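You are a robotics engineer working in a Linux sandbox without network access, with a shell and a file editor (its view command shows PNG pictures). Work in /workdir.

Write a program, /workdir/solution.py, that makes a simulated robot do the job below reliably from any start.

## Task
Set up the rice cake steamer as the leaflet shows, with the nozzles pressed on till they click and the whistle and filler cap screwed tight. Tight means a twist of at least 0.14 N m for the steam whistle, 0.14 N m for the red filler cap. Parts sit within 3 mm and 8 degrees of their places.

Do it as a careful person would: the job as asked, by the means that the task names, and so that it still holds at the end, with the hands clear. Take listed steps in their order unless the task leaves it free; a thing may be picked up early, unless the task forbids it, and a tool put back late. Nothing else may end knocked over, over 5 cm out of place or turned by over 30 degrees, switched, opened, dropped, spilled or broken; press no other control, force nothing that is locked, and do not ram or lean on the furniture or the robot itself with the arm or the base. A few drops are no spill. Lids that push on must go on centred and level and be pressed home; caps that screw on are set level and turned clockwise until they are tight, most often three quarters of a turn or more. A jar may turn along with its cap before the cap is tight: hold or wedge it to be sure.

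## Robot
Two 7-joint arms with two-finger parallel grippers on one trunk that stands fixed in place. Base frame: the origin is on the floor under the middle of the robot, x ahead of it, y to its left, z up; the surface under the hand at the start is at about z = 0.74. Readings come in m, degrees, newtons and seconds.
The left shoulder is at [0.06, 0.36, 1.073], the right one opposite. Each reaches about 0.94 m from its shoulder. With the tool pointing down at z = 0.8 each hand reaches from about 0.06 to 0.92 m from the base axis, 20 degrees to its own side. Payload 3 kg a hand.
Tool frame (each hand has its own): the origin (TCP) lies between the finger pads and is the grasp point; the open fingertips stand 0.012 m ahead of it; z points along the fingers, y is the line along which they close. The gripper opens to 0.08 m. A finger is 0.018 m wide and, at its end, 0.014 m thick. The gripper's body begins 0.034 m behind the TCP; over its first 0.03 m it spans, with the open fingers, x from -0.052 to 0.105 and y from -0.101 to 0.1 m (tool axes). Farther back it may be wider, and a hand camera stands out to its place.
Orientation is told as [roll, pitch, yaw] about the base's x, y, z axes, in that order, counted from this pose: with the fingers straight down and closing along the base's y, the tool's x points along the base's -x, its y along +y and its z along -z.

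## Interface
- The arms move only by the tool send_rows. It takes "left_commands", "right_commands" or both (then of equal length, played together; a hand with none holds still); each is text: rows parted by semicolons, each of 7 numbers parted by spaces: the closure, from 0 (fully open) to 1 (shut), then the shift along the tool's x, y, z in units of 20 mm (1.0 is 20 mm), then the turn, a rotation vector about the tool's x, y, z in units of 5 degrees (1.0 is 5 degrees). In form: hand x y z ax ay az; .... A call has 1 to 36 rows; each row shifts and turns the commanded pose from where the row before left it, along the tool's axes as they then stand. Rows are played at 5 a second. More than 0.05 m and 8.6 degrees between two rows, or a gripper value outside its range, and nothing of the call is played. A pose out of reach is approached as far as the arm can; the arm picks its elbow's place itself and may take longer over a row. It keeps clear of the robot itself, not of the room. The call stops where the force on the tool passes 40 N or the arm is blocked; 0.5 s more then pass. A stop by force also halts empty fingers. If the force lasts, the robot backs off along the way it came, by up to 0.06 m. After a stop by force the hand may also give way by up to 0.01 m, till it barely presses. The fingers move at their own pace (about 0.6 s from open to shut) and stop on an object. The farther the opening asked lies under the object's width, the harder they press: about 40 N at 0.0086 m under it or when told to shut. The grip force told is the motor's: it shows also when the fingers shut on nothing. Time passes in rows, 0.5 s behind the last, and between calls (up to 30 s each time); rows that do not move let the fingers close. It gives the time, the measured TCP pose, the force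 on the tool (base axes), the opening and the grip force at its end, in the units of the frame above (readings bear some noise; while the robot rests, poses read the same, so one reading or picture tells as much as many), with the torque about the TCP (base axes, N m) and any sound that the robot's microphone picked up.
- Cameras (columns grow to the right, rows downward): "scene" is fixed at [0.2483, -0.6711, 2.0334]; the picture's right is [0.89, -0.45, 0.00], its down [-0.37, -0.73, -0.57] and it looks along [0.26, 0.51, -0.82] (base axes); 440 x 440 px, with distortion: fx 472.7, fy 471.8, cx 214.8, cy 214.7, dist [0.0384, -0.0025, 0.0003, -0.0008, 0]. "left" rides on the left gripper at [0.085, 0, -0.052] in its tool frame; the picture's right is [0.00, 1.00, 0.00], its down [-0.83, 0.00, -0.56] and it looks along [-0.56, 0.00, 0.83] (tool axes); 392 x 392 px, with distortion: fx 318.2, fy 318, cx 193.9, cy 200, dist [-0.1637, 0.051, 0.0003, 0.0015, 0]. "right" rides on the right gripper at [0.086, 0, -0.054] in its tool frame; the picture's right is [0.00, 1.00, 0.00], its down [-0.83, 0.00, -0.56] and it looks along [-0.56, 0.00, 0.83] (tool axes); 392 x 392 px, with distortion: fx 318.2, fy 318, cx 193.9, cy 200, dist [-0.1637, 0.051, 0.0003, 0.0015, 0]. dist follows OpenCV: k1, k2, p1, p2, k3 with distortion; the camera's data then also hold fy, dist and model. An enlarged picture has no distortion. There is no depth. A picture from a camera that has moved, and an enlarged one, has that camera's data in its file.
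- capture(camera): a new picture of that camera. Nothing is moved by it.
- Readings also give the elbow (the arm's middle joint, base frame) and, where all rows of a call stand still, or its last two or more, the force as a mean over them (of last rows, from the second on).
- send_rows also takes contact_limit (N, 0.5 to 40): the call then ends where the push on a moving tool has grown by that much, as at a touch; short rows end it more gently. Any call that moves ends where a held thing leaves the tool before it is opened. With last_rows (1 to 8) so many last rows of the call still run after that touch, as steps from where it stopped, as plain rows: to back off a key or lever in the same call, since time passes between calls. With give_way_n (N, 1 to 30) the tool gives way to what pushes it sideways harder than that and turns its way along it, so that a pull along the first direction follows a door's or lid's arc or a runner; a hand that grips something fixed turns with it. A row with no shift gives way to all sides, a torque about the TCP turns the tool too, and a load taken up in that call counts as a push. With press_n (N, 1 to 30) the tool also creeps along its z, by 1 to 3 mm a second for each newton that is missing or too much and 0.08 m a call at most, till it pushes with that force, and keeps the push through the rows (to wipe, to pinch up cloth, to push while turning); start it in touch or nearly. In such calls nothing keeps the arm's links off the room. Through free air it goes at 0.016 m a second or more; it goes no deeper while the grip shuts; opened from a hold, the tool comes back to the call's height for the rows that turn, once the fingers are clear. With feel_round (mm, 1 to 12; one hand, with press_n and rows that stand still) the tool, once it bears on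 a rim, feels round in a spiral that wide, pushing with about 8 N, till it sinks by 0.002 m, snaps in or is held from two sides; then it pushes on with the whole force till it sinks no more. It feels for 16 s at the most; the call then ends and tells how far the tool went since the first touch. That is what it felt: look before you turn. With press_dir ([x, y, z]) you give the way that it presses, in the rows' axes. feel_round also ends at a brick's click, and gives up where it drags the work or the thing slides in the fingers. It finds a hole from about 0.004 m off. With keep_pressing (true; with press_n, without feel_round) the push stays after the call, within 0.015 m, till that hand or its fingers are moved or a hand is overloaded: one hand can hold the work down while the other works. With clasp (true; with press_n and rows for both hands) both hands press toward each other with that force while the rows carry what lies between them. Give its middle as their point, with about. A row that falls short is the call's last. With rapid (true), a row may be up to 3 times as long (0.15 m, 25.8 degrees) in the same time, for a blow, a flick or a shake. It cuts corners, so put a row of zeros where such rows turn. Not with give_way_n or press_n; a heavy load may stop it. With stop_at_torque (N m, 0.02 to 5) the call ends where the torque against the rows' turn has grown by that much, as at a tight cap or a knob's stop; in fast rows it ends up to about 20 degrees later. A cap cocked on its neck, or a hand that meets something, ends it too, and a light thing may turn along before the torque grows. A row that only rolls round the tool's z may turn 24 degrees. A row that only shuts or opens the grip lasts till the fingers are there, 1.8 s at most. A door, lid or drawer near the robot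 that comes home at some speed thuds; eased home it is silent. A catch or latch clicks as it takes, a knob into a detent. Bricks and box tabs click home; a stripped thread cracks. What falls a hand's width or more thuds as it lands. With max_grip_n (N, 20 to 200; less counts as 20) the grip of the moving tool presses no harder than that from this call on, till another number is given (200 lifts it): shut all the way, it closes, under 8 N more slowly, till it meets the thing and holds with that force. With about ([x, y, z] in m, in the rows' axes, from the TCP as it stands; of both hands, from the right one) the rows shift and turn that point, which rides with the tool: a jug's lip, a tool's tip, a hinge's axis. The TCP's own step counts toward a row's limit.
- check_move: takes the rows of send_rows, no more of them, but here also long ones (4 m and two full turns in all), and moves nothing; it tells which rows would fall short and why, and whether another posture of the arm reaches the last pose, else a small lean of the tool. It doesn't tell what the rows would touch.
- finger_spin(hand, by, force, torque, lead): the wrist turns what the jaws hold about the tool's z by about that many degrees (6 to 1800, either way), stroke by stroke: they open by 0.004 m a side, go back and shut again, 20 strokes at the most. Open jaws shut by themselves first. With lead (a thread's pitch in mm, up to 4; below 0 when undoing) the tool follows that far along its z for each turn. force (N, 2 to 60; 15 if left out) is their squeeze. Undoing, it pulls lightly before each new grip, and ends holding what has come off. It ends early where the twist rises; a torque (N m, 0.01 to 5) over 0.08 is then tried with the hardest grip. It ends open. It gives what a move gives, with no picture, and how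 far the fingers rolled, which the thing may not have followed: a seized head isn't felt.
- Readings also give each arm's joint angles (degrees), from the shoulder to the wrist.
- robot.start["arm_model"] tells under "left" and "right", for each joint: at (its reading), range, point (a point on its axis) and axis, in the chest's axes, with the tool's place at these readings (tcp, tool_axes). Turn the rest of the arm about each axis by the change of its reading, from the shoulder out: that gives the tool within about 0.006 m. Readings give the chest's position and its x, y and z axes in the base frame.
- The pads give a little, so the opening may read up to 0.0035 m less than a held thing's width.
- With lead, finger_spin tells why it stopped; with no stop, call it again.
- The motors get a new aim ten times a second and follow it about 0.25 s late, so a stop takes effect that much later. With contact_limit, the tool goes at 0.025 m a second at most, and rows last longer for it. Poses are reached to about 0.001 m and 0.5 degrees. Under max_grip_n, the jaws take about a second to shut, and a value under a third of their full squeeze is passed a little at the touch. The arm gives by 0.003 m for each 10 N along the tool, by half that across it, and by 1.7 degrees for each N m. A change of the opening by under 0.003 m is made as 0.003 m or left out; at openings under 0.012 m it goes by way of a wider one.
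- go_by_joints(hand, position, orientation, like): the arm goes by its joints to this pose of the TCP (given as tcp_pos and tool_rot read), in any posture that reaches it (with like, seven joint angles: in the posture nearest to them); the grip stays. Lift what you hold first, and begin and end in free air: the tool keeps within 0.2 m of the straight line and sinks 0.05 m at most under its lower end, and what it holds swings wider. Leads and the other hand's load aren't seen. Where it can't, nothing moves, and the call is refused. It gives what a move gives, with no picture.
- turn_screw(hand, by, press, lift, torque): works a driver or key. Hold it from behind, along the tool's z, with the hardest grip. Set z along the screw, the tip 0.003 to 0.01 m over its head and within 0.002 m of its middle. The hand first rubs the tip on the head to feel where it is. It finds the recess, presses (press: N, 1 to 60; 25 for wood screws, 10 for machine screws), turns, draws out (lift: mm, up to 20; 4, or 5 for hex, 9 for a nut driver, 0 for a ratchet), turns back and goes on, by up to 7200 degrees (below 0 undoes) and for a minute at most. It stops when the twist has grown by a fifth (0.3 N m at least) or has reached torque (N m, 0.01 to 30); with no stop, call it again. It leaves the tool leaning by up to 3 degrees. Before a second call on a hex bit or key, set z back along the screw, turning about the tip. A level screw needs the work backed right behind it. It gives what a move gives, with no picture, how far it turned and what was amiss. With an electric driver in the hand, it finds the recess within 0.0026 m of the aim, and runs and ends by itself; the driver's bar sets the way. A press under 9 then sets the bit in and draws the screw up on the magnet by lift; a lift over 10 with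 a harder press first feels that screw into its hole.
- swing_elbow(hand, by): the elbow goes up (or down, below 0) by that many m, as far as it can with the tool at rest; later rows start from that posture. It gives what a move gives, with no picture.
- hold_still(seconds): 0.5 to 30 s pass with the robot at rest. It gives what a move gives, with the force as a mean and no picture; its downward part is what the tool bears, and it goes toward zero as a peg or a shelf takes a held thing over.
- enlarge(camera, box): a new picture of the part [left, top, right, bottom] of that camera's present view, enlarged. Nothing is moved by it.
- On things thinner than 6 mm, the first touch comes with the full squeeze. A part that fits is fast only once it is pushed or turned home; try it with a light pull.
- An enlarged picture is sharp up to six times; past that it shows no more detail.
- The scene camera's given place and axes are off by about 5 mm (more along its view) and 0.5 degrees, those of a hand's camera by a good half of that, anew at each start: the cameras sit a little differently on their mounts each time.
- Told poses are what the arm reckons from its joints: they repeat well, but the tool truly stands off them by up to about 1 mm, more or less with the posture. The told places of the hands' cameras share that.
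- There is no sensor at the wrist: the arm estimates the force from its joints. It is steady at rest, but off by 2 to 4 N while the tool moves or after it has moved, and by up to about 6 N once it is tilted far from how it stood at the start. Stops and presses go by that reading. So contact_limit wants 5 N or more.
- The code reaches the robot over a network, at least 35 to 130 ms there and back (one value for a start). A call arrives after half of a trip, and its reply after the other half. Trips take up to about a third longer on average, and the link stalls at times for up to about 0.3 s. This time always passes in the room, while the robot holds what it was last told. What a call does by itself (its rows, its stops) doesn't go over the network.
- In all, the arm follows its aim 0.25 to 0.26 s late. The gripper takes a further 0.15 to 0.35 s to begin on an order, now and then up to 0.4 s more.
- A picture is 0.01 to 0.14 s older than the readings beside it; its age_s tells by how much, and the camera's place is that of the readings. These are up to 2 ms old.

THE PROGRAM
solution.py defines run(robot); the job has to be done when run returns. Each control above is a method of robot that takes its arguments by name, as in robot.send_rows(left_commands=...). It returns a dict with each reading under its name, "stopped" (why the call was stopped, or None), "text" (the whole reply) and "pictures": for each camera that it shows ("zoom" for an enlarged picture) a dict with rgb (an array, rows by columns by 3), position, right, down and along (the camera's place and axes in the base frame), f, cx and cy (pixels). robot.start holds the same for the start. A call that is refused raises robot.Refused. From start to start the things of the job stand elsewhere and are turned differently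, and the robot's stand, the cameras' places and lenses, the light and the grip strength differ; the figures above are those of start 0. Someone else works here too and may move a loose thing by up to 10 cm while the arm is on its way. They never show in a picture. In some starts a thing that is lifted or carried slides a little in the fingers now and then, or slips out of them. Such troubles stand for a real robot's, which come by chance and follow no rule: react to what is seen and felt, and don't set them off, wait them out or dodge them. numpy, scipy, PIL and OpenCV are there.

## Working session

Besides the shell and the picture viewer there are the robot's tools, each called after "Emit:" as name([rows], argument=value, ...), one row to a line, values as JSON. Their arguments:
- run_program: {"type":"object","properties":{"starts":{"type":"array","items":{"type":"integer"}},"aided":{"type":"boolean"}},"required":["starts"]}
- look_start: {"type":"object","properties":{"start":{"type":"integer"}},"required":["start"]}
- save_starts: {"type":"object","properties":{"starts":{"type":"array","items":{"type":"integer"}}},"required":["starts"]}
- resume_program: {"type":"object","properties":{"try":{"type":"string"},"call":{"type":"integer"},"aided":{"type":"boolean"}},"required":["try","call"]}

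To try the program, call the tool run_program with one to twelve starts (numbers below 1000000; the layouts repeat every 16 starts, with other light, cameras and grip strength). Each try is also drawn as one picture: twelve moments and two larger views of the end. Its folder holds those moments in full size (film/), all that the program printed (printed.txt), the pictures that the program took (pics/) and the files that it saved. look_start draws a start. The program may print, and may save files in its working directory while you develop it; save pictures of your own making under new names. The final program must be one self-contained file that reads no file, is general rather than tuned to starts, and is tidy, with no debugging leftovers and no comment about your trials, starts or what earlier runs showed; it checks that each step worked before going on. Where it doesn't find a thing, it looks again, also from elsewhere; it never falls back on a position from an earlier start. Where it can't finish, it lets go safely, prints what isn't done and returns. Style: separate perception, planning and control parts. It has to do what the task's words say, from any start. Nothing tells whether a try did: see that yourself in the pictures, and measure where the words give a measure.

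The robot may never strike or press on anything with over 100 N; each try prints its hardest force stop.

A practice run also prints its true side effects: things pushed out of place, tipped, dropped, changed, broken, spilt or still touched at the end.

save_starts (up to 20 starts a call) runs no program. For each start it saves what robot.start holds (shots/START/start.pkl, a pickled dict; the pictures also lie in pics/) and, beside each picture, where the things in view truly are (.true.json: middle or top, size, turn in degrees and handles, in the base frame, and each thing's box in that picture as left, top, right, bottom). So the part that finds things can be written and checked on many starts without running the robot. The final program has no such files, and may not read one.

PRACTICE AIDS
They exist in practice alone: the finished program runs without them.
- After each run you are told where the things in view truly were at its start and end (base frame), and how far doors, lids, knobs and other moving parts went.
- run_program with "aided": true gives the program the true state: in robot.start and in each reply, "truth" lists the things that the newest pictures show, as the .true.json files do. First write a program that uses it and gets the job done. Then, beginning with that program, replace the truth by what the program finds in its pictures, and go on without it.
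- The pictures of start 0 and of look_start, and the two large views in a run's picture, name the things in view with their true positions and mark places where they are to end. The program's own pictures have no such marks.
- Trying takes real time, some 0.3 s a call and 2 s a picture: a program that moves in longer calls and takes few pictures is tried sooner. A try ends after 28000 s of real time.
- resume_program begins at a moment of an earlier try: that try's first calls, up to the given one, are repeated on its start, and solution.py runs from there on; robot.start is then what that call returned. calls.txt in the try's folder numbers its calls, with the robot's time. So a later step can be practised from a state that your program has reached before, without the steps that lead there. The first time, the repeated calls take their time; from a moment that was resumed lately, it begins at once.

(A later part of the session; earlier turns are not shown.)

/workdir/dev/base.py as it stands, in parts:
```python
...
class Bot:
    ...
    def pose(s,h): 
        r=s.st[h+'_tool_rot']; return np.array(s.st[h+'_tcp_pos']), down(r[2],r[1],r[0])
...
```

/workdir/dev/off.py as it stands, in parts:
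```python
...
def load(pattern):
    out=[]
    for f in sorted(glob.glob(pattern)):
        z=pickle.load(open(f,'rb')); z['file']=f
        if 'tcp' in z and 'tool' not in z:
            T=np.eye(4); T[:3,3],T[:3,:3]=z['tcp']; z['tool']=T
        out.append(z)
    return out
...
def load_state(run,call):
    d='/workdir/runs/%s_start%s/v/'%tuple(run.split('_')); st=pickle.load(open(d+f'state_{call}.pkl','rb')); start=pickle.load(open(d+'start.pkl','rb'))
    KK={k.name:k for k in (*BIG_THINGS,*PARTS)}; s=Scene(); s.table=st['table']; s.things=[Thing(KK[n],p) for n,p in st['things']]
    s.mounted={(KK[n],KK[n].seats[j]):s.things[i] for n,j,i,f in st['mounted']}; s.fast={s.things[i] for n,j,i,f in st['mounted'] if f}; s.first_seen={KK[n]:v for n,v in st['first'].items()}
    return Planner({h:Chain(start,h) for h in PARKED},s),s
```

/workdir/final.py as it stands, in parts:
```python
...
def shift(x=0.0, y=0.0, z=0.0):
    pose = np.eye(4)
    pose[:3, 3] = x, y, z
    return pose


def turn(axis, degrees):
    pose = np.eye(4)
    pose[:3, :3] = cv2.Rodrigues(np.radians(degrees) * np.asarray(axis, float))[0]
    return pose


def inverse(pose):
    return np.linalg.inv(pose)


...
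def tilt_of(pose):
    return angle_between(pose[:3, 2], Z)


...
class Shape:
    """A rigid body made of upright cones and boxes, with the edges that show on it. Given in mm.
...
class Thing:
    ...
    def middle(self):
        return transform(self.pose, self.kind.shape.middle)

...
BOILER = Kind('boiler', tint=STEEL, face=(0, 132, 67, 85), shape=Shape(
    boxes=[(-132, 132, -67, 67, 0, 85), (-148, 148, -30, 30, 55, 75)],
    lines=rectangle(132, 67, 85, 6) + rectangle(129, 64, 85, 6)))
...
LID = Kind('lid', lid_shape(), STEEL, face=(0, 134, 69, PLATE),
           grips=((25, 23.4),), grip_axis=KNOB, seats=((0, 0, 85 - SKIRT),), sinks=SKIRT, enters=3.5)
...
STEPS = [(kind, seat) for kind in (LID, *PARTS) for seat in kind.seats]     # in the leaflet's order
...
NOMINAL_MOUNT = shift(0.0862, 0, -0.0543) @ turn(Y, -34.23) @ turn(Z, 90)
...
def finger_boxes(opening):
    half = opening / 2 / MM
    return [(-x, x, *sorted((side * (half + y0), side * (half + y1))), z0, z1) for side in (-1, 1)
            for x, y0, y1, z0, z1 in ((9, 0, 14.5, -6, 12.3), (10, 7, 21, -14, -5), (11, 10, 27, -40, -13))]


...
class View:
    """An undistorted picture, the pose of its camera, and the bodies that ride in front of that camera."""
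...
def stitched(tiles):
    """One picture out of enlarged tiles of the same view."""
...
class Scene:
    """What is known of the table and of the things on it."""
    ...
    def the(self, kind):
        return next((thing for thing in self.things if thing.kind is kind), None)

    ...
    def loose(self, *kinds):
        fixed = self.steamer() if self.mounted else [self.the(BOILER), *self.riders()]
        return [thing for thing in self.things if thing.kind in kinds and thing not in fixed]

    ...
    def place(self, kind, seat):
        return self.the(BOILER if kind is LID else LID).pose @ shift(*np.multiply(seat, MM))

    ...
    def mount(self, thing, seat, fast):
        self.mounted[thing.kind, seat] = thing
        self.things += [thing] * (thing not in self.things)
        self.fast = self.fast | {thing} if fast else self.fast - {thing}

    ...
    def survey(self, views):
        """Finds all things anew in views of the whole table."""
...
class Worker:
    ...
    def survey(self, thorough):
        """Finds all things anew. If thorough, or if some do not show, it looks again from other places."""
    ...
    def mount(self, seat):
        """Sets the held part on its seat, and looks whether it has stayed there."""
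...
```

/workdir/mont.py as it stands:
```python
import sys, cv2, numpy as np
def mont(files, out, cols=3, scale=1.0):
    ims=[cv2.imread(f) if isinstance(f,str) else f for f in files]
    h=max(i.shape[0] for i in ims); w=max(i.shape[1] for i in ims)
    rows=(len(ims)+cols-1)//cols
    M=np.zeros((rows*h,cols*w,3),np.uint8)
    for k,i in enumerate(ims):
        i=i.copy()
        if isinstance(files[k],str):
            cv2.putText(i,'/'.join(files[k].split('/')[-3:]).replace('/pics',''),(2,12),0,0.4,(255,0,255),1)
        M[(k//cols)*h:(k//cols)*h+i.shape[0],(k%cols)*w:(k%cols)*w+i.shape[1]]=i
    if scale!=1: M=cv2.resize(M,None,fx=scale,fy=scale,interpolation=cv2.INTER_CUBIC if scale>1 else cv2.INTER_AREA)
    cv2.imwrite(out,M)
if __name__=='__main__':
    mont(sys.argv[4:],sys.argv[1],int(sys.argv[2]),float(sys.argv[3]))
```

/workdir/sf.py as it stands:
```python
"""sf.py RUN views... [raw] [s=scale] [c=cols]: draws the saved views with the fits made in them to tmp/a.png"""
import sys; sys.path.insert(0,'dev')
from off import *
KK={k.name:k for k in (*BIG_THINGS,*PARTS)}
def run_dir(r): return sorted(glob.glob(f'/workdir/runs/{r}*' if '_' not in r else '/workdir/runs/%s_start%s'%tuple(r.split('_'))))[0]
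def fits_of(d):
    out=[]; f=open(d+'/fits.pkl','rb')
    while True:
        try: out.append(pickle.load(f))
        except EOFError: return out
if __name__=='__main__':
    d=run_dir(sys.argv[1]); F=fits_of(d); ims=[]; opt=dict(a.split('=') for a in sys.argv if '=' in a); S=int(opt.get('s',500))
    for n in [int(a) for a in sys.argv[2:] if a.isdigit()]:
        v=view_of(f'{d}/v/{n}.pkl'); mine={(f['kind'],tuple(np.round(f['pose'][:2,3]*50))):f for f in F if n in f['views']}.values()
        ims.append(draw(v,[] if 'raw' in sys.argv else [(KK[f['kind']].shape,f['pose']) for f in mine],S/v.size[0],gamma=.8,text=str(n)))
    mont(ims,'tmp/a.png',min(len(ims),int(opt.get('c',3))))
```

```bash
cd /workdir && ls runs/043_start127 && ls runs/043_start127/pics | wc -l && ls runs/043_start127/pics | tail -5 && wc -l runs/043_start127/calls.txt && head -20 runs/043_start127/calls.txt | cut -c1-200; cat sm.py; cat dev/trace.py
```

```text
calls.txt
film
film.png
pics
printed.txt
solution.py
1534
997_zoom.png
998_zoom.json
998_zoom.png
999_zoom.json
999_zoom.png
1511 runs/043_start127/calls.txt
1 3.0 s send_rows
2 4.4 s go_by_joints
3 5.2 s send_rows
4 7.6 s send_rows
5 8.8 s go_by_joints
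6 9.6 s send_rows
7 12.0 s send_rows
8 13.0 s send_rows
9 13.2 s enlarge
10 13.3 s enlarge
11 13.7 s enlarge
12 13.8 s enlarge
13 14.0 s enlarge
14 14.1 s enlarge
15 16.1 s send_rows
16 16.2 s enlarge
17 16.3 s enlarge
18 16.4 s enlarge
19 16.6 s enlarge
20 19.1 s send_rows
"""sm.py RUN_START:view,view ... [raw] [s=] [c=]: like sf.py, over several tries"""
from sf import *
opt=dict(a.split('=') for a in sys.argv if '=' in a); S=int(opt.get('s',400)); ims=[]
for a in sys.argv[1:]:
    if ':' in a:
        r,vs=a.split(':'); d=run_dir(r); F=fits_of(d)
        for n in map(int,vs.split(',')):
            v=view_of(f'{d}/v/{n}.pkl'); mine={(f['kind'],tuple(np.round(f['pose'][:2,3]*50))):f for f in F if n in f['views']}.values()
            oth=[(KK[k].shape,p) for f in list(mine)[:1] for k,p in f['others']] if len(mine)==1 else ()
            ims.append(draw(v,[] if 'raw' in sys.argv else [(KK[f['kind']].shape,f['pose']) for f in mine],S/v.size[0],oth,gamma=.8,text=f'{r} {n}'))
mont(ims,'tmp/a.png',min(len(ims),int(opt.get('c',4))))
import pickle, time, os, sys
np.set_printoptions(precision=2,suppress=True,linewidth=200)
_LOG=open('log.txt','w'); CALLS=[0]; NV=[0]; TRUTH={}; NOW=[0]; J={}
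def log(*a): print(*a,file=_LOG,flush=True)
def fmt(p): return '[%.1f %.1f %.1f]'%tuple(np.asarray(p)[:3]*1e3)
def dfmt(a,b):
    d=difference(a,b); return fmt(d)+'(%.1f %.1f %.1f)'%tuple(np.degrees(d[3:]))
def short(t): return t.replace('the force on the tool changed by as much as was asked','touch').replace("; the commanded pose now lies on the row's line, as far along as the tool got",'').replace('stopped in ','').replace(' (left hand)','').replace(' (right hand)','')
class Spy:
    def __init__(s,r): s.r=r; s.start=r.start; s.Refused=r.Refused
    def __getattr__(s,n):
        f=getattr(s.r,n)
        def g(**k):
            try: r=f(**k)
            except s.Refused as e: log('  REFUSED',n,e); raise
            CALLS[0]+=1; NOW[0]=r.get('time',NOW[0])
            if n=='finger_spin' and 'fingers rolled' not in r:
                log('KEYS',list(r)); r['fingers rolled']=float(r['text'].split('fingers rolled:')[1].split()[0])
            if 'truth' in r: TRUTH['last']=r['truth']
            if n not in('enlarge','capture'):
                h=k.get('hand') or ('left' if 'left_commands' in k else 'right'); rows=k.get(h+'_commands','').count(';')+1
                extra=[l for l in r['text'].split('\n') if l.strip() and not l.startswith(('time','left_','right_','chest','left joints','right joints','stopped')) and 'stops so far' not in l]
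                log('  #%d t%.0f %s %s n%d'%(CALLS[0],r['time'],n[:4],h[0],rows),*('%s=%s'%(a,b) for a,b in k.items() if 'commands' not in a and a not in('hand','press_dir','max_grip_n','position','orientation','like')),fmt(r[h+'_tcp_pos']),r[h+'_tool_rot'],'F',r[h+'_wrist_force'],'w%.1f/%.0f'%(r[h+'_gripper_width']*1e3,r[h+'_gripper_force']),'STOP:'+short(r['stopped']) if r['stopped'] else '',*extra,*(('from',J.get(h),'to',np.int32(r[h+'_joint angles']),fmt(k['position'])) if 'like' in k else ())); J[h]=np.int32(r[h+'_joint angles'])
            return r
        return g
def keep(name,view,**extra):
    d=dict(png=cv2.imencode('.png',view.rgb[:,:,::-1])[1],f=view.focal,cx=view.centre[0]+.5,cy=view.centre[1]+.5,camera=view.camera,blockers=[(s.boxes/MM,p) for s,p in view.blockers[:1]],**extra)
    pickle.dump(d,open(name+'.pkl','wb'))
os.makedirs('v',exist_ok=True)
_view=Arm.view
def view(self,picture):
    v=_view(self,picture); NV[0]+=1; v.n=NV[0]; keep('v/%d'%v.n,v,tool=self.pose,truth=TRUTH.get('last')); return v
Arm.view=view
FITS=open('fits.pkl','wb'); KK={k.name:k for k in (*BIG_THINGS,*PARTS)}; SH={id(k.shape):k.name for k in KK.values()}
def _wrap(name):
    f=globals()[name]
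    def g(thing,views,*a,**k):
        fit=f(thing,views,*a,**k); vs=[v.n for v in (views if isinstance(views,list) else [views])]
        others=a[1] if name=='locate_held' else a[0]
        pickle.dump(dict(fn=name,kind=thing.kind.name,guess=thing.pose,pose=fit.pose,views=vs,support=fit.support,caller=sys._getframe(1).f_code.co_name,others=[(SH[id(s)],p) for s,p in others if id(s) in SH]),FITS); FITS.flush()
        m=shift(*thing.kind.shape.middle); T=inverse(a[0]) if name=='locate_held' else np.eye(4)
        if sys._getframe(1).f_code.co_name!='refresh' or fit.support<.65: log('   ',name,thing.kind.name,vs,'s%.2f n%d'%(fit.support,fit.count),dfmt(T@fit.pose@m,T@thing.pose@m))
        return fit
    globals()[name]=g
_wrap('locate'); _wrap('locate_held')
def save_state(job,tag=''):
    s=job.scene; w=job.worker; st=dict(table=s.table,things=[(t.kind.name,t.pose) for t in s.things],mounted=[(k.name,k.seats.index(seat),s.things.index(t),t in s.fast) for (k,seat),t in s.mounted.items()],first={k.name:v for k,v in s.first_seen.items()},side=w.arm.side,
        arms={h:{k:v for k,v in a.__dict__.items() if k not in('robot','chain')} for h,a in w.arms.items()})
    pickle.dump(st,open('v/state_%d.pkl'%CALLS[0],'wb')); log('STATE',CALLS[0],tag,'cpu %.0f'%time.process_time(),'real %.0f'%(time.time()-T0))
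T0=time.time()
def _hook(cls,name,before=None,after=None):
    f=getattr(cls,name)
    def g(self,*a,**k):
        if before: before(self,*a,**k)
        try: r=f(self,*a,**k)
        except Trouble as e:
            if name in('do','review','set_down'): log('TROUBLE',name,e)
            raise
        if after: after(self,r,*a,**k)
        return r
    setattr(cls,name,g)
def tdesc(t): return '%s %s t%.0f'%(t.kind.name,fmt(t.middle),tilt_of(t.pose))
_hook(Job,'do',lambda j,k,s:save_state(j,'%s %d'%(k.name,k.seats.index(s))))
_hook(Job,'take_stock',lambda j,**k:save_state(j,'stock'))
_hook(Job,'choose',None,lambda j,t,*a:log('PLAN',tdesc(t.thing),t.ending,t.grasp.side,'lean%.0f op%.0f c%.1f/%.1f'%(180-tilt_of(t.grasp.tool),t.grasp.opening*1e3,t.grasp.cost,t.cost)))
_hook(Scene,'refresh',None,lambda s,r,v:r and log('GONE',v.n,[tdesc(t) for t in r]))
_ls=is_seated
def is_seated(thing,view,others):
    fits=[]; fe=fit_edges
    globals()['fit_edges']=lambda *a,**k:fits.append(fe(*a,**k)) or fits[-1]
    try: r=_ls(thing,view,others)
    finally: globals()['fit_edges']=fe
    fit=max(fits,key=lambda f:f.support); m=shift(*thing.kind.shape.middle); who=sys._getframe(1).f_code.co_name; ok=bool(r)
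    pickle.dump(dict(fn='seated',kind=thing.kind.name,guess=thing.pose,pose=fit.pose,views=[view.n],support=fit.support,caller=who+'-+'[ok],others=[(SH[id(s)],p) for s,p in others if id(s) in SH]),FITS); FITS.flush()
    log('    seated',who,ok,thing.kind.name,[view.n],'s%.2f n%d'%(fit.support,fit.count),dfmt(fit.pose@m,thing.pose@m)); return r
_ir=is_reversed
def is_reversed(t,v):
    r=_ir(t,v)
    if r: log('REVERSED',tdesc(t),v.n)
    return r
_hook(Worker,'review',None,lambda w,r:r or log('REVIEW changed',[(k.name,k.seats.index(s)) for k,s in w.scene.mounted]))
OLD=[]
def _surveyed(s,r,views):
    log('SURVEY',views[0].n,views[-1].n,'missing',[k.name for k in s.missing()],'changed',[tdesc(t) for t in s.things if OLD and not any(k is t.kind and length(m-t.middle)<.006 for k,m in OLD)])
    pickle.dump([(t.kind.name,t.pose) for t in s.things],open('v/survey_%d.pkl'%views[0].n,'wb'))
_hook(Scene,'survey',lambda s,v:OLD.__setitem__(slice(None),[(t.kind,t.middle) for t in s.things]),_surveyed)
_hook(Worker,'insert',None,lambda w,r,g:log('INSERT',w.held.kind.name,r,dfmt(w.arm.pose@w.grasp.hold,g),'lean%.0f'%(180-tilt_of(w.arm.pose))))
_hook(Arm,'twist',None,lambda a,r,*x,**k:log('TWIST',np.array(r),'mean %.2f'%np.mean(r[-5:])))
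_st=stitched
def stitched(tiles):
    d=max(angle_between(np.array(t[k]),np.array(tiles[-1][k])) for t in tiles for k in('along','right')); p=max(length(np.subtract(t['position'],tiles[-1]['position'])) for t in tiles)
    if d>.12 or p>.001: log('DRIFT',NV[0]+1,'%.2f deg %.2f mm'%(d,p*1e3))
    return _st(tiles)
def open_job(robot):
    spy=Spy(robot); st=None
    if robot.start.get('time',1)>0:
        folder,call,*more=open('/workdir/tmp/resume.txt').read().split(); spy.start=pickle.load(open(f'/workdir/runs/{folder}/v/start.pkl','rb')); st=pickle.load(open(f'/workdir/runs/{folder}/v/state_{call}.pkl','rb')); CALLS[0]=int(call)
    pickle.dump(spy.start,open('v/start.pkl','wb')); job=Job(spy)
    if st:
        s=job.scene; s.table=st['table']; s.things=[Thing(KK[n],p) for n,p in st['things']]; s.mounted={(KK[n],KK[n].seats[j]):s.things[i] for n,j,i,f in st['mounted']}; s.fast={s.things[i] for n,j,i,f in st['mounted'] if f}; s.first_seen={KK[n]:v for n,v in st['first'].items()}
        for h,a in job.worker.arms.items(): a.__dict__.update(st['arms'][h])
        job.worker.arm=job.worker.arms[st['side']]
        if not more: job.take_stock=lambda **k:job.__dict__.pop('take_stock')
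    return job
def run(robot):
    cv2.setNumThreads(1); job=open_job(robot); job.run(); job.report(); save_state(job,'end')
    import resource; log('RSS',resource.getrusage(resource.RUSAGE_SELF).ru_maxrss//1024)
```

View /workdir/runs/043_start127/film.png

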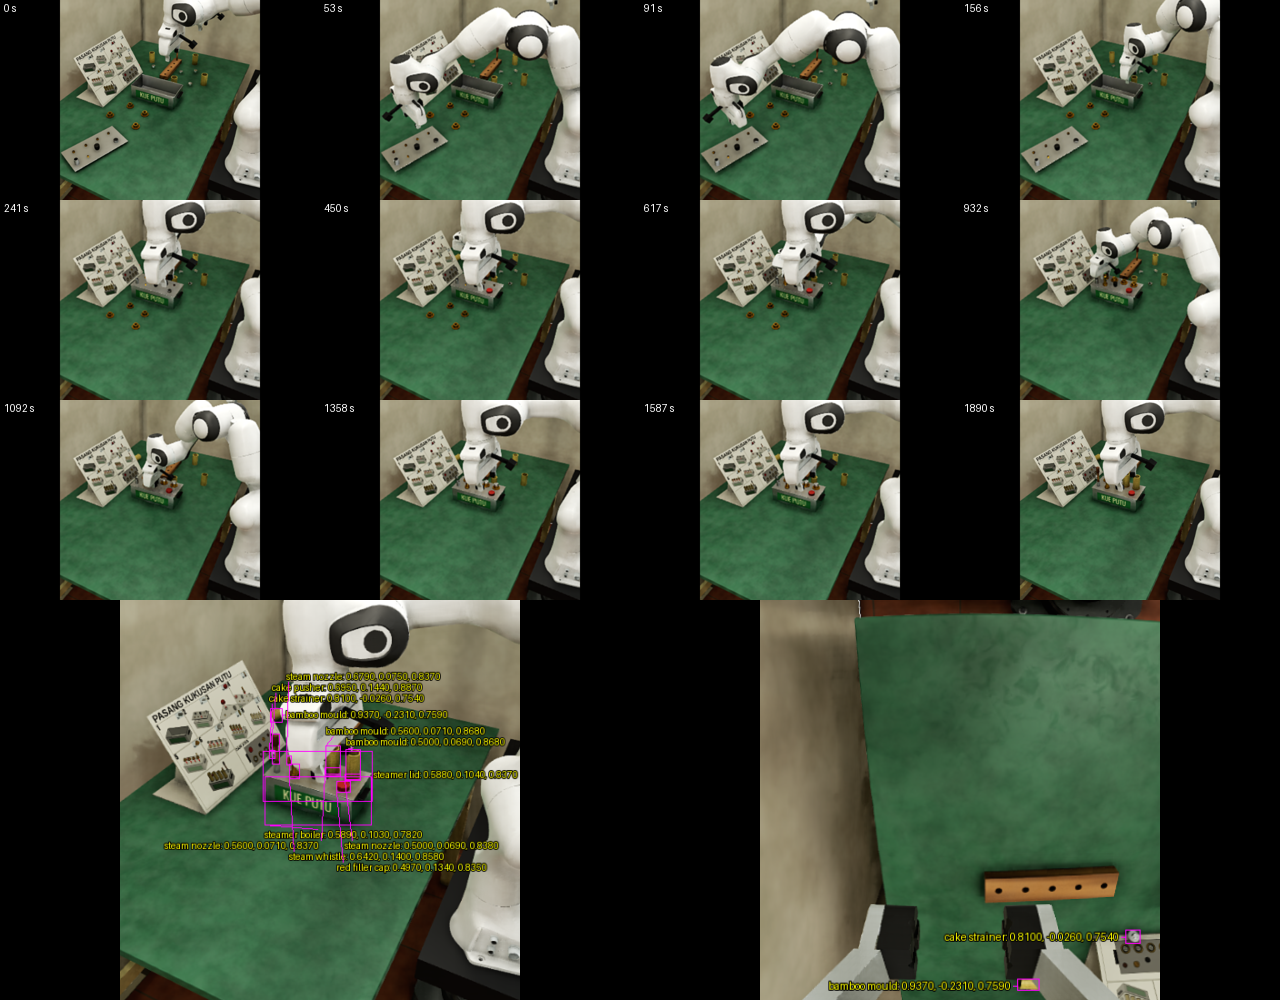

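```bash
cd /workdir && export OMP_NUM_THREADS=1 OPENBLAS_NUM_THREADS=1 && ls runs/043_start127/pics | head -12 && cat runs/043_start127/pics/009_zoom.json 2>/dev/null | head -40; python3 - <<'E'
import json,glob,numpy as np,re
fs=sorted(glob.glob('/workdir/runs/043_start127/pics/*_zoom.json'),key=lambda f:int(re.findall(r'(\d+)_zoom',f)[0]))
print(len(fs))
last=None
out=[]
for f in fs:
    d=json.load(open(f)); n=int(re.findall(r'(\d+)_zoom',f)[0])
    p=np.round(d['position'],2)
    if last is None or np.abs(p-last).max()>0.02: out.append('%d:%s'%(n,','.join('%.2f'%x for x in p)))
    last=p
print(' '.join(out[:140]))
E
```

```text
000_left.json
000_left.png
000_right.json
000_right.png
000_scene.json
000_scene.png
011_zoom.json
011_zoom.png
012_zoom.json
012_zoom.png
013_zoom.json
013_zoom.png
764
11:0.43,0.24,1.26 18:0.60,0.22,1.24 24:0.61,0.54,1.25 29:0.43,0.55,1.26 39:0.43,-0.08,1.26 47:0.58,-0.10,1.24 52:0.61,-0.40,1.25 58:0.43,-0.40,1.26 70:0.70,0.65,0.98 78:0.61,0.07,0.97 86:0.52,0.07,0.97 93:0.43,0.07,0.97 101:0.69,0.65,0.88 105:0.70,0.65,0.82 110:0.70,0.65,0.85 126:0.43,0.24,1.26 131:0.60,0.22,1.24 137:0.61,0.54,1.24 142:0.43,0.55,1.26 151:0.43,-0.08,1.26 156:0.58,-0.10,1.25 162:0.61,-0.40,1.24 167:0.43,-0.40,1.26 178:0.63,0.49,0.98 186:0.61,0.10,0.97 193:0.52,0.10,0.97 201:0.43,0.10,0.97 208:0.63,0.49,0.88 212:0.63,0.49,0.82 216:0.63,0.49,0.85 222:0.52,0.10,0.99 233:0.52,0.10,0.96 244:0.91,-0.29,1.02 251:0.75,-0.31,0.92 254:0.76,-0.31,0.86 258:0.75,-0.31,0.89 269:0.43,0.24,1.26 275:0.60,0.22,1.24 280:0.61,0.54,1.24 285:0.43,0.55,1.26 294:0.43,-0.08,1.26 299:0.58,-0.10,1.25 304:0.61,-0.40,1.25 309:0.43,-0.40,1.26 320:0.62,0.10,1.17 338:0.81,-0.24,0.93 346:0.81,-0.24,0.83 349:0.81,-0.24,0.77 353:0.81,-0.24,0.80 355:0.58,0.01,0.91 366:0.60,0.12,0.96 369:0.60,0.12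,0.90 390:0.45,0.07,0.96 399:0.72,-0.12,0.97 406:0.73,-0.13,0.86 409:0.73,-0.13,0.79 414:0.73,-0.12,0.82 417:0.43,0.21,0.82 426:0.26,0.21,0.97 433:0.24,0.21,0.83 436:0.24,0.21,0.77 449:0.43,0.24,1.26 454:0.60,0.22,1.24 459:0.61,0.54,1.25 464:0.43,0.55,1.26 472:0.43,-0.08,1.26 477:0.58,-0.10,1.24 482:0.61,-0.40,1.25 487:0.43,-0.40,1.26 498:0.62,0.11,1.17 515:0.42,0.21,0.97 522:0.36,0.21,0.92 525:0.36,0.21,0.86 529:0.36,0.21,0.89 531:0.66,-0.02,0.89 543:0.67,0.02,0.90 549:0.59,0.16,0.99 552:0.59,0.17,0.93 581:0.74,0.10,0.99 589:0.68,0.31,0.97 596:0.70,0.32,0.87 599:0.70,0.32,0.81 604:0.70,0.32,0.84 606:0.60,0.03,0.94 618:0.67,0.35,0.97 625:0.69,0.41,0.87 628:0.69,0.41,0.81 633:0.69,0.41,0.84 635:0.67,0.06,0.94 647:0.59,0.34,0.97 654:0.64,0.33,0.87 657:0.64,0.33,0.81 661:0.64,0.33,0.84 664:0.71,0.10,0.94 676:0.66,0.40,0.97 683:0.55,0.43,0.87 686:0.54,0.43,0.81 690:0.55,0.44,0.84 692:0.61,0.08,0.94 708:0.50,-0.22,0.97 715:0.51,-0.26,0.87 718:0.51,-0.26,0.81 722:0.51,-0.26,0.84 724:0.44,0.08,0.96 739:0.40,-0.09,0.97 746:0.40,-0.09,0.87 749:0.40,-0.09,0.81 753:0.40,-0.09,0.84 755:0.67,0.06,0.95 762:0.67,0.06,0.97 770:0.48,-0.19,0.97 777:0.48,-0.19,0.87 780:0.48,-0.19,0.81 784:0.48,-0.19,0.84 786:0.62,-0.03,0.96 802:0.52,0.10,1.06 808:0.52,0.10,0.96 812:0.52,0.10,0.90 826:0.43,0.24,1.26 831:0.60,0.22,1.24 836:0.61,0.54,1.24 841:0.43,0.55,1.26 849:0.43,-0.08,1.26 854:0.58,-0.10,1.25 859:0.61,-0.40,1.24 864:0.43,-0.40,1.26 875:0.61,0.10,1.17 898:0.43,0.24,1.26 903:0.60,0.22,1.24 908:0.61,0.54,1.24 913:0.43,0.55,1.26 921:0.43,-0.08,1.26 926:0.58,-0.10,1.24 931:0.61,-0.40,1.25 936:0.43,-0.40,1.26 947:0.59,0.12,1.17 963:0.32,0.30,1.26 968:0.67,0.34,1.22 973:0.64,0.58,1.22 978:0.41,0.64,1.26
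```

```bash
cd /workdir && export OMP_NUM_THREADS=1 OPENBLAS_NUM_THREADS=1 && cat > quad.py <<'E'
"""quad.py RUN n n ... [s=] [c=] [one]: the 4 tiles starting at picture n of an untraced run, as one picture each"""
import sys,glob,re,cv2,numpy as np
opt=dict(a.split('=') for a in sys.argv if '=' in a); S=int(opt.get('s',500)); C=int(opt.get('c',3))
d=glob.glob('/workdir/runs/%s_start%s'%tuple(sys.argv[1].split('_')))[0]
ns=sorted(int(re.findall(r'(\d+)_zoom',f)[0]) for f in glob.glob(d+'/pics/*_zoom.png'))
rd=lambda n:cv2.imread(d+'/pics/%03d_zoom.png'%n)
ims=[]
for a in sys.argv[2:]:
    if not a.rstrip('o').isdigit(): continue
    i=ns.index(int(a.rstrip('o')))
    if a.endswith('o'): im=rd(ns[i])
    else:
        t=[cv2.resize(rd(n),(400,400)) for n in ns[i:i+4]]; im=np.hstack([np.vstack(t[:2]),np.vstack(t[2:])])
    im=cv2.resize(im,(S,S),interpolation=cv2.INTER_AREA); cv2.putText(im,a,(4,16),0,.6,(255,255,255),1); ims.append(im)
C=min(C,len(ims)); ims+=[np.zeros_like(ims[0])]*(-len(ims)%C)
cv2.imwrite('/workdir/tmp/a.png',np.vstack([np.hstack(ims[i:i+C]) for i in range(0,len(ims),C)]))
E
python3 quad.py 043_127 47 156 299 477 854 244 s=500
```

```text
(no output)
```

View /workdir/tmp/a.png

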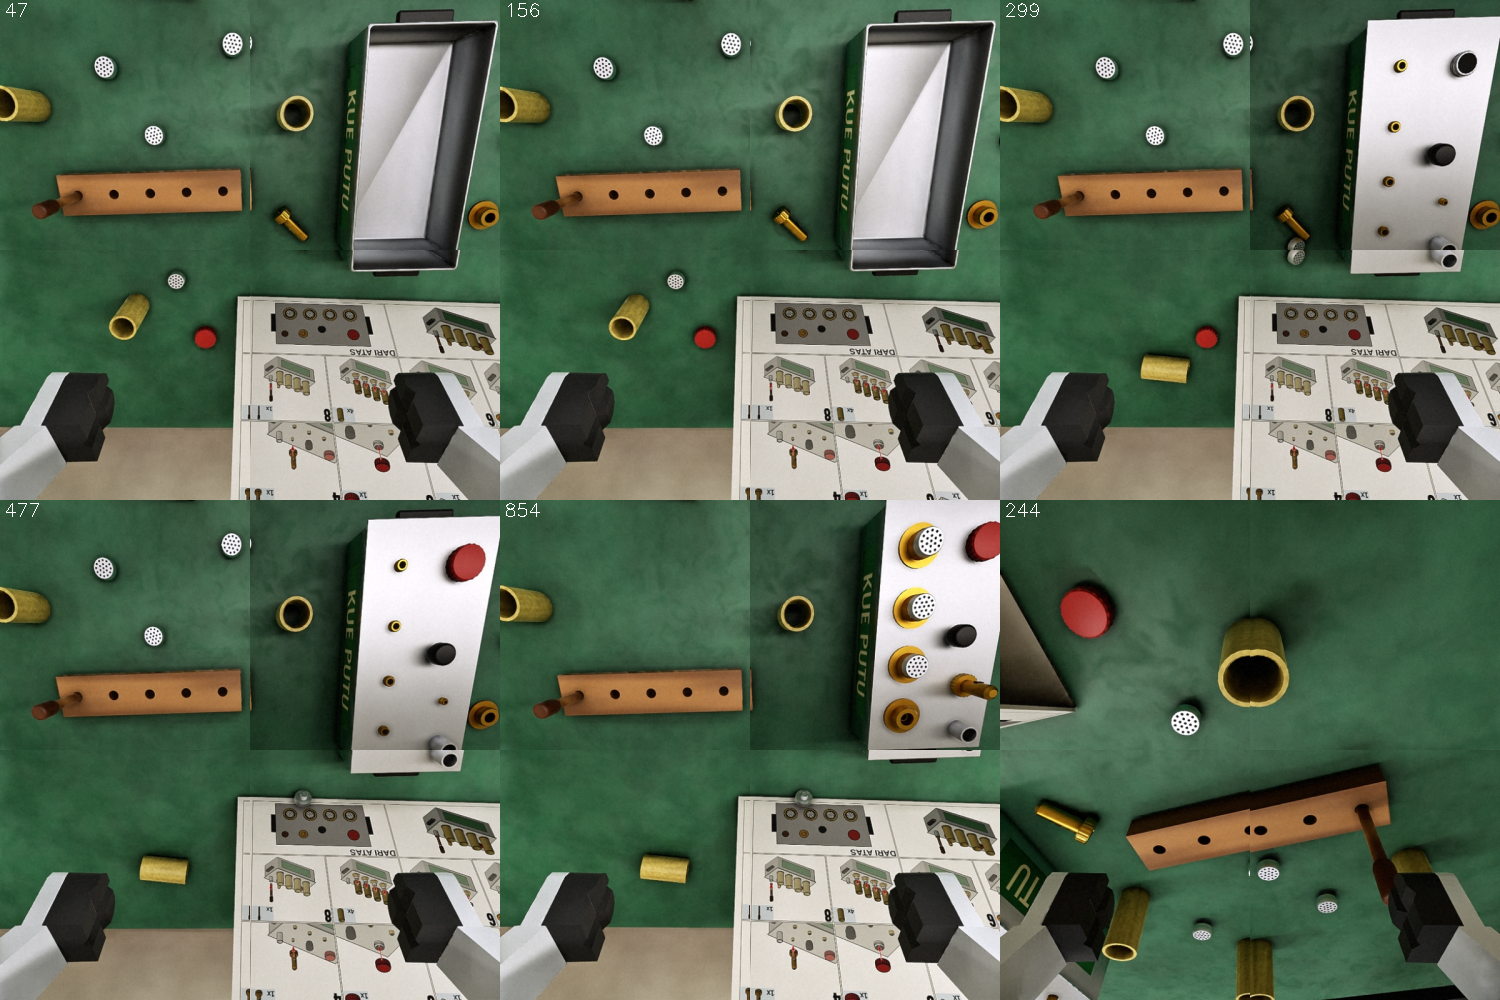

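```bash
cd /workdir && export OMP_NUM_THREADS=1 OPENBLAS_NUM_THREADS=1 && python3 - <<'E'
import json,glob,numpy as np,re,cv2
fs=sorted(glob.glob('/workdir/runs/043_start127/pics/*_zoom.json'),key=lambda f:int(re.findall(r'(\d+)_zoom',f)[0]))
P=np.array([0.81,-0.026,0.754]); ims=[]; seen=[]
for f in fs:
    d=json.load(open(f)); n=int(re.findall(r'(\d+)_zoom',f)[0])
    if n<395 or n>1100: continue
    v=P-d['position']; z=v@np.array(d['along'])
    if z<0.02: continue
    u=d['cx']+d['f']*(v@np.array(d['right']))/z; w=d['cy']+d['f']*(v@np.array(d['down']))/z
    im=cv2.imread(f.replace('.json','.png')); h=int(d['f']*0.045/z)
    if not(10<u<im.shape[1]-10 and 10<w<im.shape[0]-10): continue
    key=tuple(np.round(np.array(d['position'])*20))
    if key in seen: continue
    seen.append(key)
    c=cv2.resize(cv2.getRectSubPix(im,(2*h,2*h),(u,w)),(300,300),interpolation=cv2.INTER_CUBIC); cv2.putText(c,'%d %s'%(n,np.round(d['position'],2)),(4,16),0,.5,(0,0,255),1); ims.append(c)
ims=ims[:20]; ims+=[np.zeros_like(ims[0])]*(-len(ims)%5)
cv2.imwrite('tmp/a.png',np.vstack([np.hstack(ims[i:i+5]) for i in range(0,len(ims),5)]))
E
```

```text
(no output)
```

View /workdir/tmp/a.png

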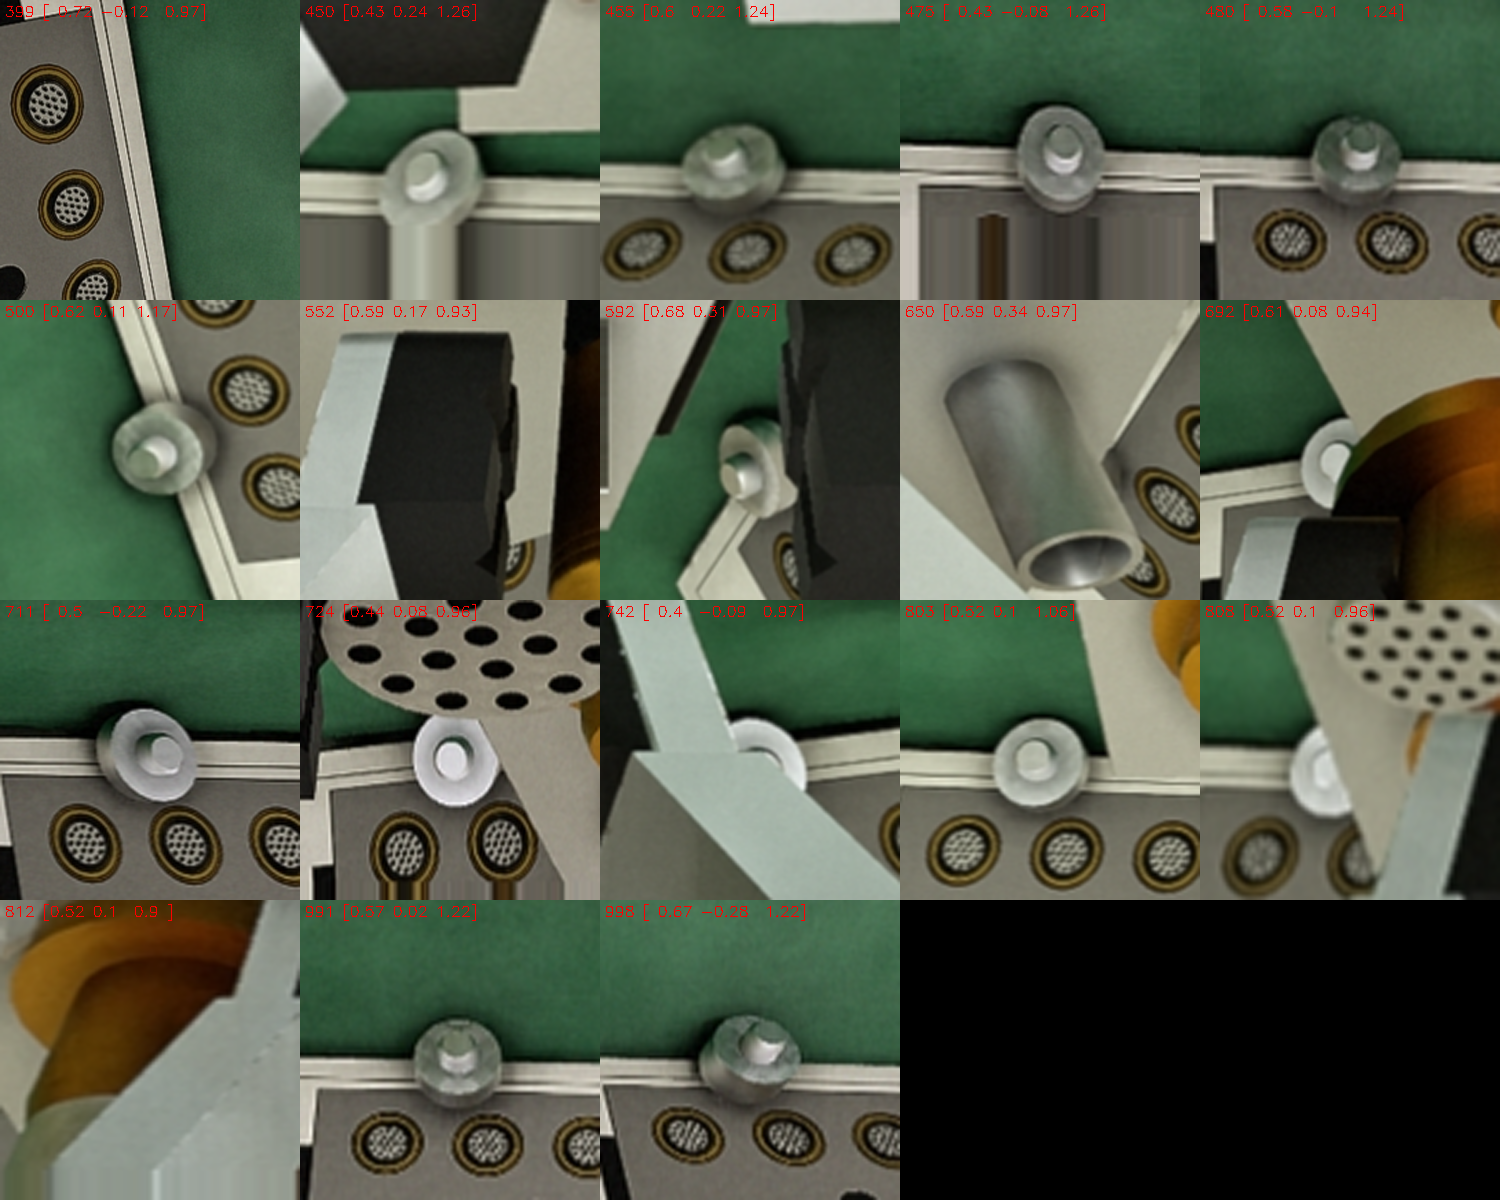

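```bash
cd /workdir && cat sf.py; echo ----; cat tdrop2.py; echo ----; cat ed.py; cat runs/043_start127/pics/011_zoom.json; ls runs/042_start114/v | grep -v '^[0-9]' | head -5
```

```text
"""sf.py RUN views... [raw] [s=scale] [c=cols]: draws the saved views with the fits made in them to tmp/a.png"""
import sys; sys.path.insert(0,'dev')
from off import *
KK={k.name:k for k in (*BIG_THINGS,*PARTS)}
def run_dir(r): return sorted(glob.glob(f'/workdir/runs/{r}*' if '_' not in r else '/workdir/runs/%s_start%s'%tuple(r.split('_'))))[0]
def fits_of(d):
    out=[]; f=open(d+'/fits.pkl','rb')
    while True:
        try: out.append(pickle.load(f))
        except EOFError: return out
if __name__=='__main__':
    d=run_dir(sys.argv[1]); F=fits_of(d); ims=[]; opt=dict(a.split('=') for a in sys.argv if '=' in a); S=int(opt.get('s',500))
    for n in [int(a) for a in sys.argv[2:] if a.isdigit()]:
        v=view_of(f'{d}/v/{n}.pkl'); mine={(f['kind'],tuple(np.round(f['pose'][:2,3]*50))):f for f in F if n in f['views']}.values()
        ims.append(draw(v,[] if 'raw' in sys.argv else [(KK[f['kind']].shape,f['pose']) for f in mine],S/v.size[0],gamma=.8,text=str(n)))
    mont(ims,'tmp/a.png',min(len(ims),int(opt.get('c',3))))
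----
from tdrop import *
for seed in map(int,sys.argv[1:]):
    k,r,on=CASES[seed%100]; s,pl,sc,t,seat=case(seed); loc=transform(inverse(sc.the(LID).pose),t.middle)[:2]*1e3; t0=time.process_time()
    ok,out=attempt(pl,sc,t,seat); print('OK ' if ok else 'BAD',seed,k.name,r,'lid' if on else 'table',np.int32(loc),np.int32(t.middle*1e3),'%.0fs'%(time.process_time()-t0),' | '.join(out),flush=True)
----
"""Small helpers for editing the sources."""
import re
def sub(f,old,new):
    p='/workdir/'+f; t=open(p).read(); assert t.count(old)==1,(f,t.count(old),old[:60]); open(p,'w').write(t.replace(old,new))
def func(f,name,new):
    """Replaces the function or method of that name (with nothing, if new is empty)."""
    p='/workdir/'+f; L=open(p).read().split('\n'); i=[k for k,l in enumerate(L) if re.match(r'\s*def %s\('%name,l)]; assert len(i)==1,(f,name,i); i=i[0]
    ind=len(L[i])-len(L[i].lstrip()); j=i+1
    while j<len(L) and (not L[j].strip() or len(L[j])-len(L[j].lstrip())>ind): j+=1
    if new:
        while not L[j-1].strip(): j-=1
    L[i:j]=new.strip('\n').split('\n') if new else []
    open(p,'w').write('\n'.join(L).rstrip('\n')+'\n')
{"position": [0.4319, 0.2402, 1.2596], "right": [-0.0033, 1.0, -0.0025], "down": [0.997, 0.0034, 0.0775], "along": [0.0775, -0.0022, -0.997], "f": 877.0, "cx": 598.8, "cy": -171.5, "age_s": 0.023}start.pkl
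state_0.pkl
state_115.pkl
state_173.pkl
state_231.pkl
```

```bash
cd /workdir && cat tdrop.py; echo ----; cat dev/off.py
```

```text
"""tdrop.py seed n [kinds]: planner dry runs for parts dropped near or on the steamer"""
from t13 import *
import os
def setup(rng,kind,tilt,onlid):
    s=int(rng.integers(16,32)); chains,sc=scene_of(s); pl=Planner(chains,sc)
    nseat=int(rng.integers(len(kind.seats))); step=(kind,kind.seats[-1])
    for k,seat in STEPS[:STEPS.index(step)]:
        t=sc.loose(k)[0]; t.pose=sc.place(k,seat)@turn(Z,180*rng.integers(2)); sc.mount(t,seat,True)
    t=sc.loose(kind)[0]; B=sc.the(BOILER).pose; put=[o for o in sc.things if o is not t]
    if kind is PUSHER and tilt==0: tilt=88
    for _ in range(3000):
        xy=rng.uniform(-1,1,2)*((.12,.058) if onlid else (.24,.16))
        t.pose=shift(*transform(B,[*xy,0])[:2],.74+(.0873 if onlid else 0))@turn(Z,rng.uniform(0,360))@resting(kind.shape,tilt)
        P=transform(t.pose,kind.shape.surface(.003))+.0005*Z
        if not onlid: P=np.vstack([P,np.c_[P[:,:2],np.full(len(P),.75)]])
        if all(o.kind.shape.distance(transform(inverse(o.pose),P)).min()>0 for o in put): return s,pl,sc,t,step[1]
def attempt(pl,sc,t,seat):
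    out=[]
    for n in range(7):
        p=pl.next_transfer([t],seat)
        if not p.thing: return False,out+['NONE']
        if p.ending=='slide': out.append('SLIDE'); sc.move(p.thing,p.goals[0]); continue
        g=p.goals[0]; out.append('%s%s %s l%.0f w%.0f %.1f'%(p.thing.kind.name[:4],{'mount':'','set down':'>t%.0f'%tilt_of(g)}.get(p.ending,' '+p.ending),p.grasp.side[0],180-tilt_of(p.grasp.tool),p.grasp.width*1e3,p.grasp.cost))
        if p.ending=='mount': return True,out
        p.thing.pose=come_to_rest(p.thing.kind,g) if p.ending=='set down' else g
    return False,out+['LOOP']
CASES=[(k,r,on) for k in PARTS for r in k.rests for on in (0,1) if not(k is PUSHER and (r==0 or on))]
def case(seed):
    rng=np.random.default_rng(seed); k,r,on=CASES[seed%100]; return setup(rng,k,r,on)
if __name__=='__main__':
  for rep in map(int,sys.argv[1:]):
    for i,(k,r,on) in enumerate(CASES):
        seed=rep*100+i; c=case(seed)
        if not c: continue
        s,pl,sc,t,seat=c; loc=transform(inverse(sc.the(LID).pose),t.middle)[:2]*1e3; t0=time.process_time()
        ok,out=attempt(pl,sc,t,seat); print('OK ' if ok else 'BAD',seed,k.name,r,'lid' if on else 'table',np.int32(loc),'%.0fs'%(time.process_time()-t0),' | '.join(out),flush=True)
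----
"""Offline helpers: load the sources into one namespace, load recorded pictures, draw fits."""
import glob, pickle, sys, time, json
sys.path.insert(0,'/workdir')
from mont import mont
import types
_m=types.ModuleType('sol'); sys.modules['sol']=_m
for _f in sorted(glob.glob('/workdir/src/*.py')): exec(compile(open(_f).read(),_f,'exec'),_m.__dict__)
globals().update({k:v for k,v in _m.__dict__.items() if not k.startswith('__')}); sol=_m
np.set_printoptions(precision=3,suppress=True,linewidth=170)
NOM=np.eye(4); NOM[:3,3]=[.0862,0,-.0543]; _a=np.radians(34.23); NOM[:3,:3]=np.array([[0,1,0],[-np.cos(_a),0,-np.sin(_a)],[-np.sin(_a),0,np.cos(_a)]]).T
def load(pattern):
    out=[]
    for f in sorted(glob.glob(pattern)):
        z=pickle.load(open(f,'rb')); z['file']=f
        if 'tcp' in z and 'tool' not in z:
            T=np.eye(4); T[:3,3],T[:3,:3]=z['tcp']; z['tool']=T
        out.append(z)
    return out
def draw(view,items,scale=2,others=(),gamma=1,text=''):
    im=cv2.resize(np.uint8(255*(view.rgb[:,:,::-1]/255.)**gamma),None,fx=scale,fy=scale,interpolation=cv2.INTER_CUBIC)
    for shape,pose in items:
        t=Trace(shape,pose,view,others)
        if len(t.points)<4: continue
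        o,c=t.matches(pose,.0005)
        for p,ok in zip(t.pixels(pose),(c>0)&(abs(o)<max(.00045/t.pixel,1))):
            cv2.circle(im,tuple(int(v) for v in np.rint(((p+.5)*scale-.5)*8)),8,(255,255,0) if ok else (255,0,255),-1,cv2.LINE_AA,3)
    if text: cv2.putText(im,text,(3,14),0,.45,(255,255,255),1,cv2.LINE_AA)
    return im
def view_of(d):
    if isinstance(d,str): d=pickle.load(open(d,'rb'))
    return View(dict(d,rgb=cv2.imdecode(d['png'],1)[:,:,::-1]),d['camera'],[(Shape(boxes=b),p) for b,p in d['blockers']])
def survey_views(s): return [view_of(f) for f in sorted(glob.glob(f'/workdir/data/{s}/v_*.pkl'))]
def load_state(run,call):
    d='/workdir/runs/%s_start%s/v/'%tuple(run.split('_')); st=pickle.load(open(d+f'state_{call}.pkl','rb')); start=pickle.load(open(d+'start.pkl','rb'))
    KK={k.name:k for k in (*BIG_THINGS,*PARTS)}; s=Scene(); s.table=st['table']; s.things=[Thing(KK[n],p) for n,p in st['things']]
    s.mounted={(KK[n],KK[n].seats[j]):s.things[i] for n,j,i,f in st['mounted']}; s.fast={s.things[i] for n,j,i,f in st['mounted'] if f}; s.first_seen={KK[n]:v for n,v in st['first'].items()}
    return Planner({h:Chain(start,h) for h in PARKED},s),s
```

```bash
cd /workdir && export OMP_NUM_THREADS=1 OPENBLAS_NUM_THREADS=1 && cat > t44.py <<'E'
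from sf import *
import re
def raw_views(run,firsts):
    d=run_dir(run); ns=sorted(int(re.findall(r'(\d+)_zoom',f)[0]) for f in glob.glob(d+'/pics/*_zoom.png')); out=[]
    for n in firsts:
        i=ns.index(n); tiles=[dict(json.load(open(d+'/pics/%03d_zoom.json'%k)),rgb=cv2.imread(d+'/pics/%03d_zoom.png'%k)[:,:,::-1]) for k in ns[i:i+4]]
        t=tiles[-1]; cam=shift(*t['position']); cam[:3,:3]=Rotation.from_matrix(np.c_[t['right'],t['down'],t['along']]).as_matrix()
        out.append(View(stitched(tiles),cam,[(Shape(boxes=finger_boxes(.08)),cam@inverse(NOMINAL_MOUNT))]))
    return out
if __name__=='__main__':
    sc=Scene(); sc.survey(raw_views('043_127',[126,131,137,142,151,156,162,167]))
    for t in sc.things: print(t.kind.name,t.middle,round(tilt_of(t.pose)))
    sc.the(BOILER).pose=shift(.606,.088,.74)@turn(Z,-179)
    for k,seat in STEPS[:10]:
        t=min(sc.loose(k),key=lambda t:t.middle[0]); t.pose=sc.place(k,seat)@turn(Z,180*(k is LID)); sc.mount(t,seat,True)
    sc.survey(raw_views('043_127',[826,831,836,841,849,854,859,864])); print()
    for t in sc.things: print(t.kind.name,t.middle,round(tilt_of(t.pose)),t.pose[:3,2],t.bottom,t.pose[:2,3])
    st=dict(table=sc.table,things=[(t.kind.name,t.pose) for t in sc.things],mounted=[(k.name,k.seats.index(seat),sc.things.index(t),t in sc.fast) for (k,seat),t in sc.mounted.items()],first={k.name:v for k,v in sc.first_seen.items()})
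    import os,shutil; os.makedirs('runs/043_start127/v',exist_ok=True); pickle.dump(st,open('runs/043_start127/v/state_1.pkl','wb'))
E
time python3 t44.py; ls shots | head -40 | tr '\n' ' '
```

```text
leaflet [0.931 0.097 0.885] 0
lid [0.678 0.566 0.767] 0
boiler [0.611 0.087 0.782] 0
rack [ 0.666 -0.227  0.752] 0
pusher [ 0.67  -0.327  0.799] 0
mould [ 0.555 -0.375  0.776] 0
mould [ 0.833 -0.267  0.776] 0
mould [ 0.415 -0.161  0.776] 0
nozzle [0.59  0.357 0.755] 0
nozzle [0.596 0.254 0.756] 0
nozzle [0.702 0.23  0.755] 0
nozzle [0.755 0.346 0.755] 0
filler cap [ 0.886 -0.16   0.747] 0
strainer [ 0.51  -0.272  0.748] 0
strainer [ 0.485 -0.113  0.748] 0
strainer [ 0.591 -0.217  0.748] 0
strainer [ 0.785 -0.2    0.748] 0
mould [ 0.566 -0.051  0.781] 0
whistle [ 0.716 -0.042  0.75 ] 96

leaflet [0.931 0.097 0.885] 0 [0. 0. 1.] 0.74 [0.823 0.102]
lid [0.59  0.103 0.844] 1 [0.016 0.008 1.   ] 0.8210918662532375 [0.59  0.103]
rack [ 0.666 -0.227  0.752] 0 [0. 0. 1.] 0.74 [ 0.666 -0.227]
boiler [0.606 0.088 0.782] 0 [0. 0. 1.] 0.74 [0.606 0.088]
filler cap [0.498 0.133 0.845] 1 [0.016 0.008 1.   ] 0.8376426599411072 [0.498 0.133]
whistle [0.643 0.139 0.865] 1 [0.015 0.009 1.   ] 0.8351251441797501 [0.643 0.139]
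pusher [ 0.67  -0.327  0.799] 0 [0. 0. 1.] 0.74 [ 0.67  -0.327]
mould [ 0.555 -0.375  0.776] 0 [0. 0. 1.] 0.74 [ 0.555 -0.375]
mould [ 0.939 -0.227  0.759] 90 [0.12  0.993 0.   ] 0.74 [ 0.935 -0.263]
mould [ 0.415 -0.161  0.776] 0 [0. 0. 1.] 0.74 [ 0.415 -0.161]
mould [ 0.566 -0.051  0.78 ] 0 [0. 0. 1.] 0.7442359490031296 [ 0.566 -0.051]
strainer [0.456 0.098 0.753] 90 [-1.    -0.028  0.   ] 0.74 [0.465 0.098]
strainer [0.499 0.073 0.862] 41 [-0.078 -0.651  0.755] 0.852421407727154 [0.5   0.078]
nozzle [0.553 0.07  0.849] 120 [ 0.203  0.842 -0.5  ] 0.8339353526121602 [0.551 0.062]
nozzle [0.62  0.072 0.849] 120 [ 0.103  0.86  -0.5  ] 0.8339353526121602 [0.619 0.064]
strainer [0.616 0.079 0.881] 0 [0. 0. 1.] 0.8721106010985604 [0.616 0.079]
strainer [0.562 0.077 0.881] 0 [0. 0. 1.] 0.8721106010985604 [0.562 0.077]
nozzle [0.507 0.079 0.849] 120 [ 0.596  0.629 -0.5  ] 0.8339353526121602 [0.501 0.073]
0 1 10 11 12 13 14 15 2 3 4 5 6 7 8 9 
real	4m38.311s
user	4m33.230s
sys	0m5.115s
```

Emit:
save_starts(starts=[127])

```text
shots/127: start.pkl, pics/000_scene.true.json, pics/000_right.true.json, pics/000_left.true.json
```

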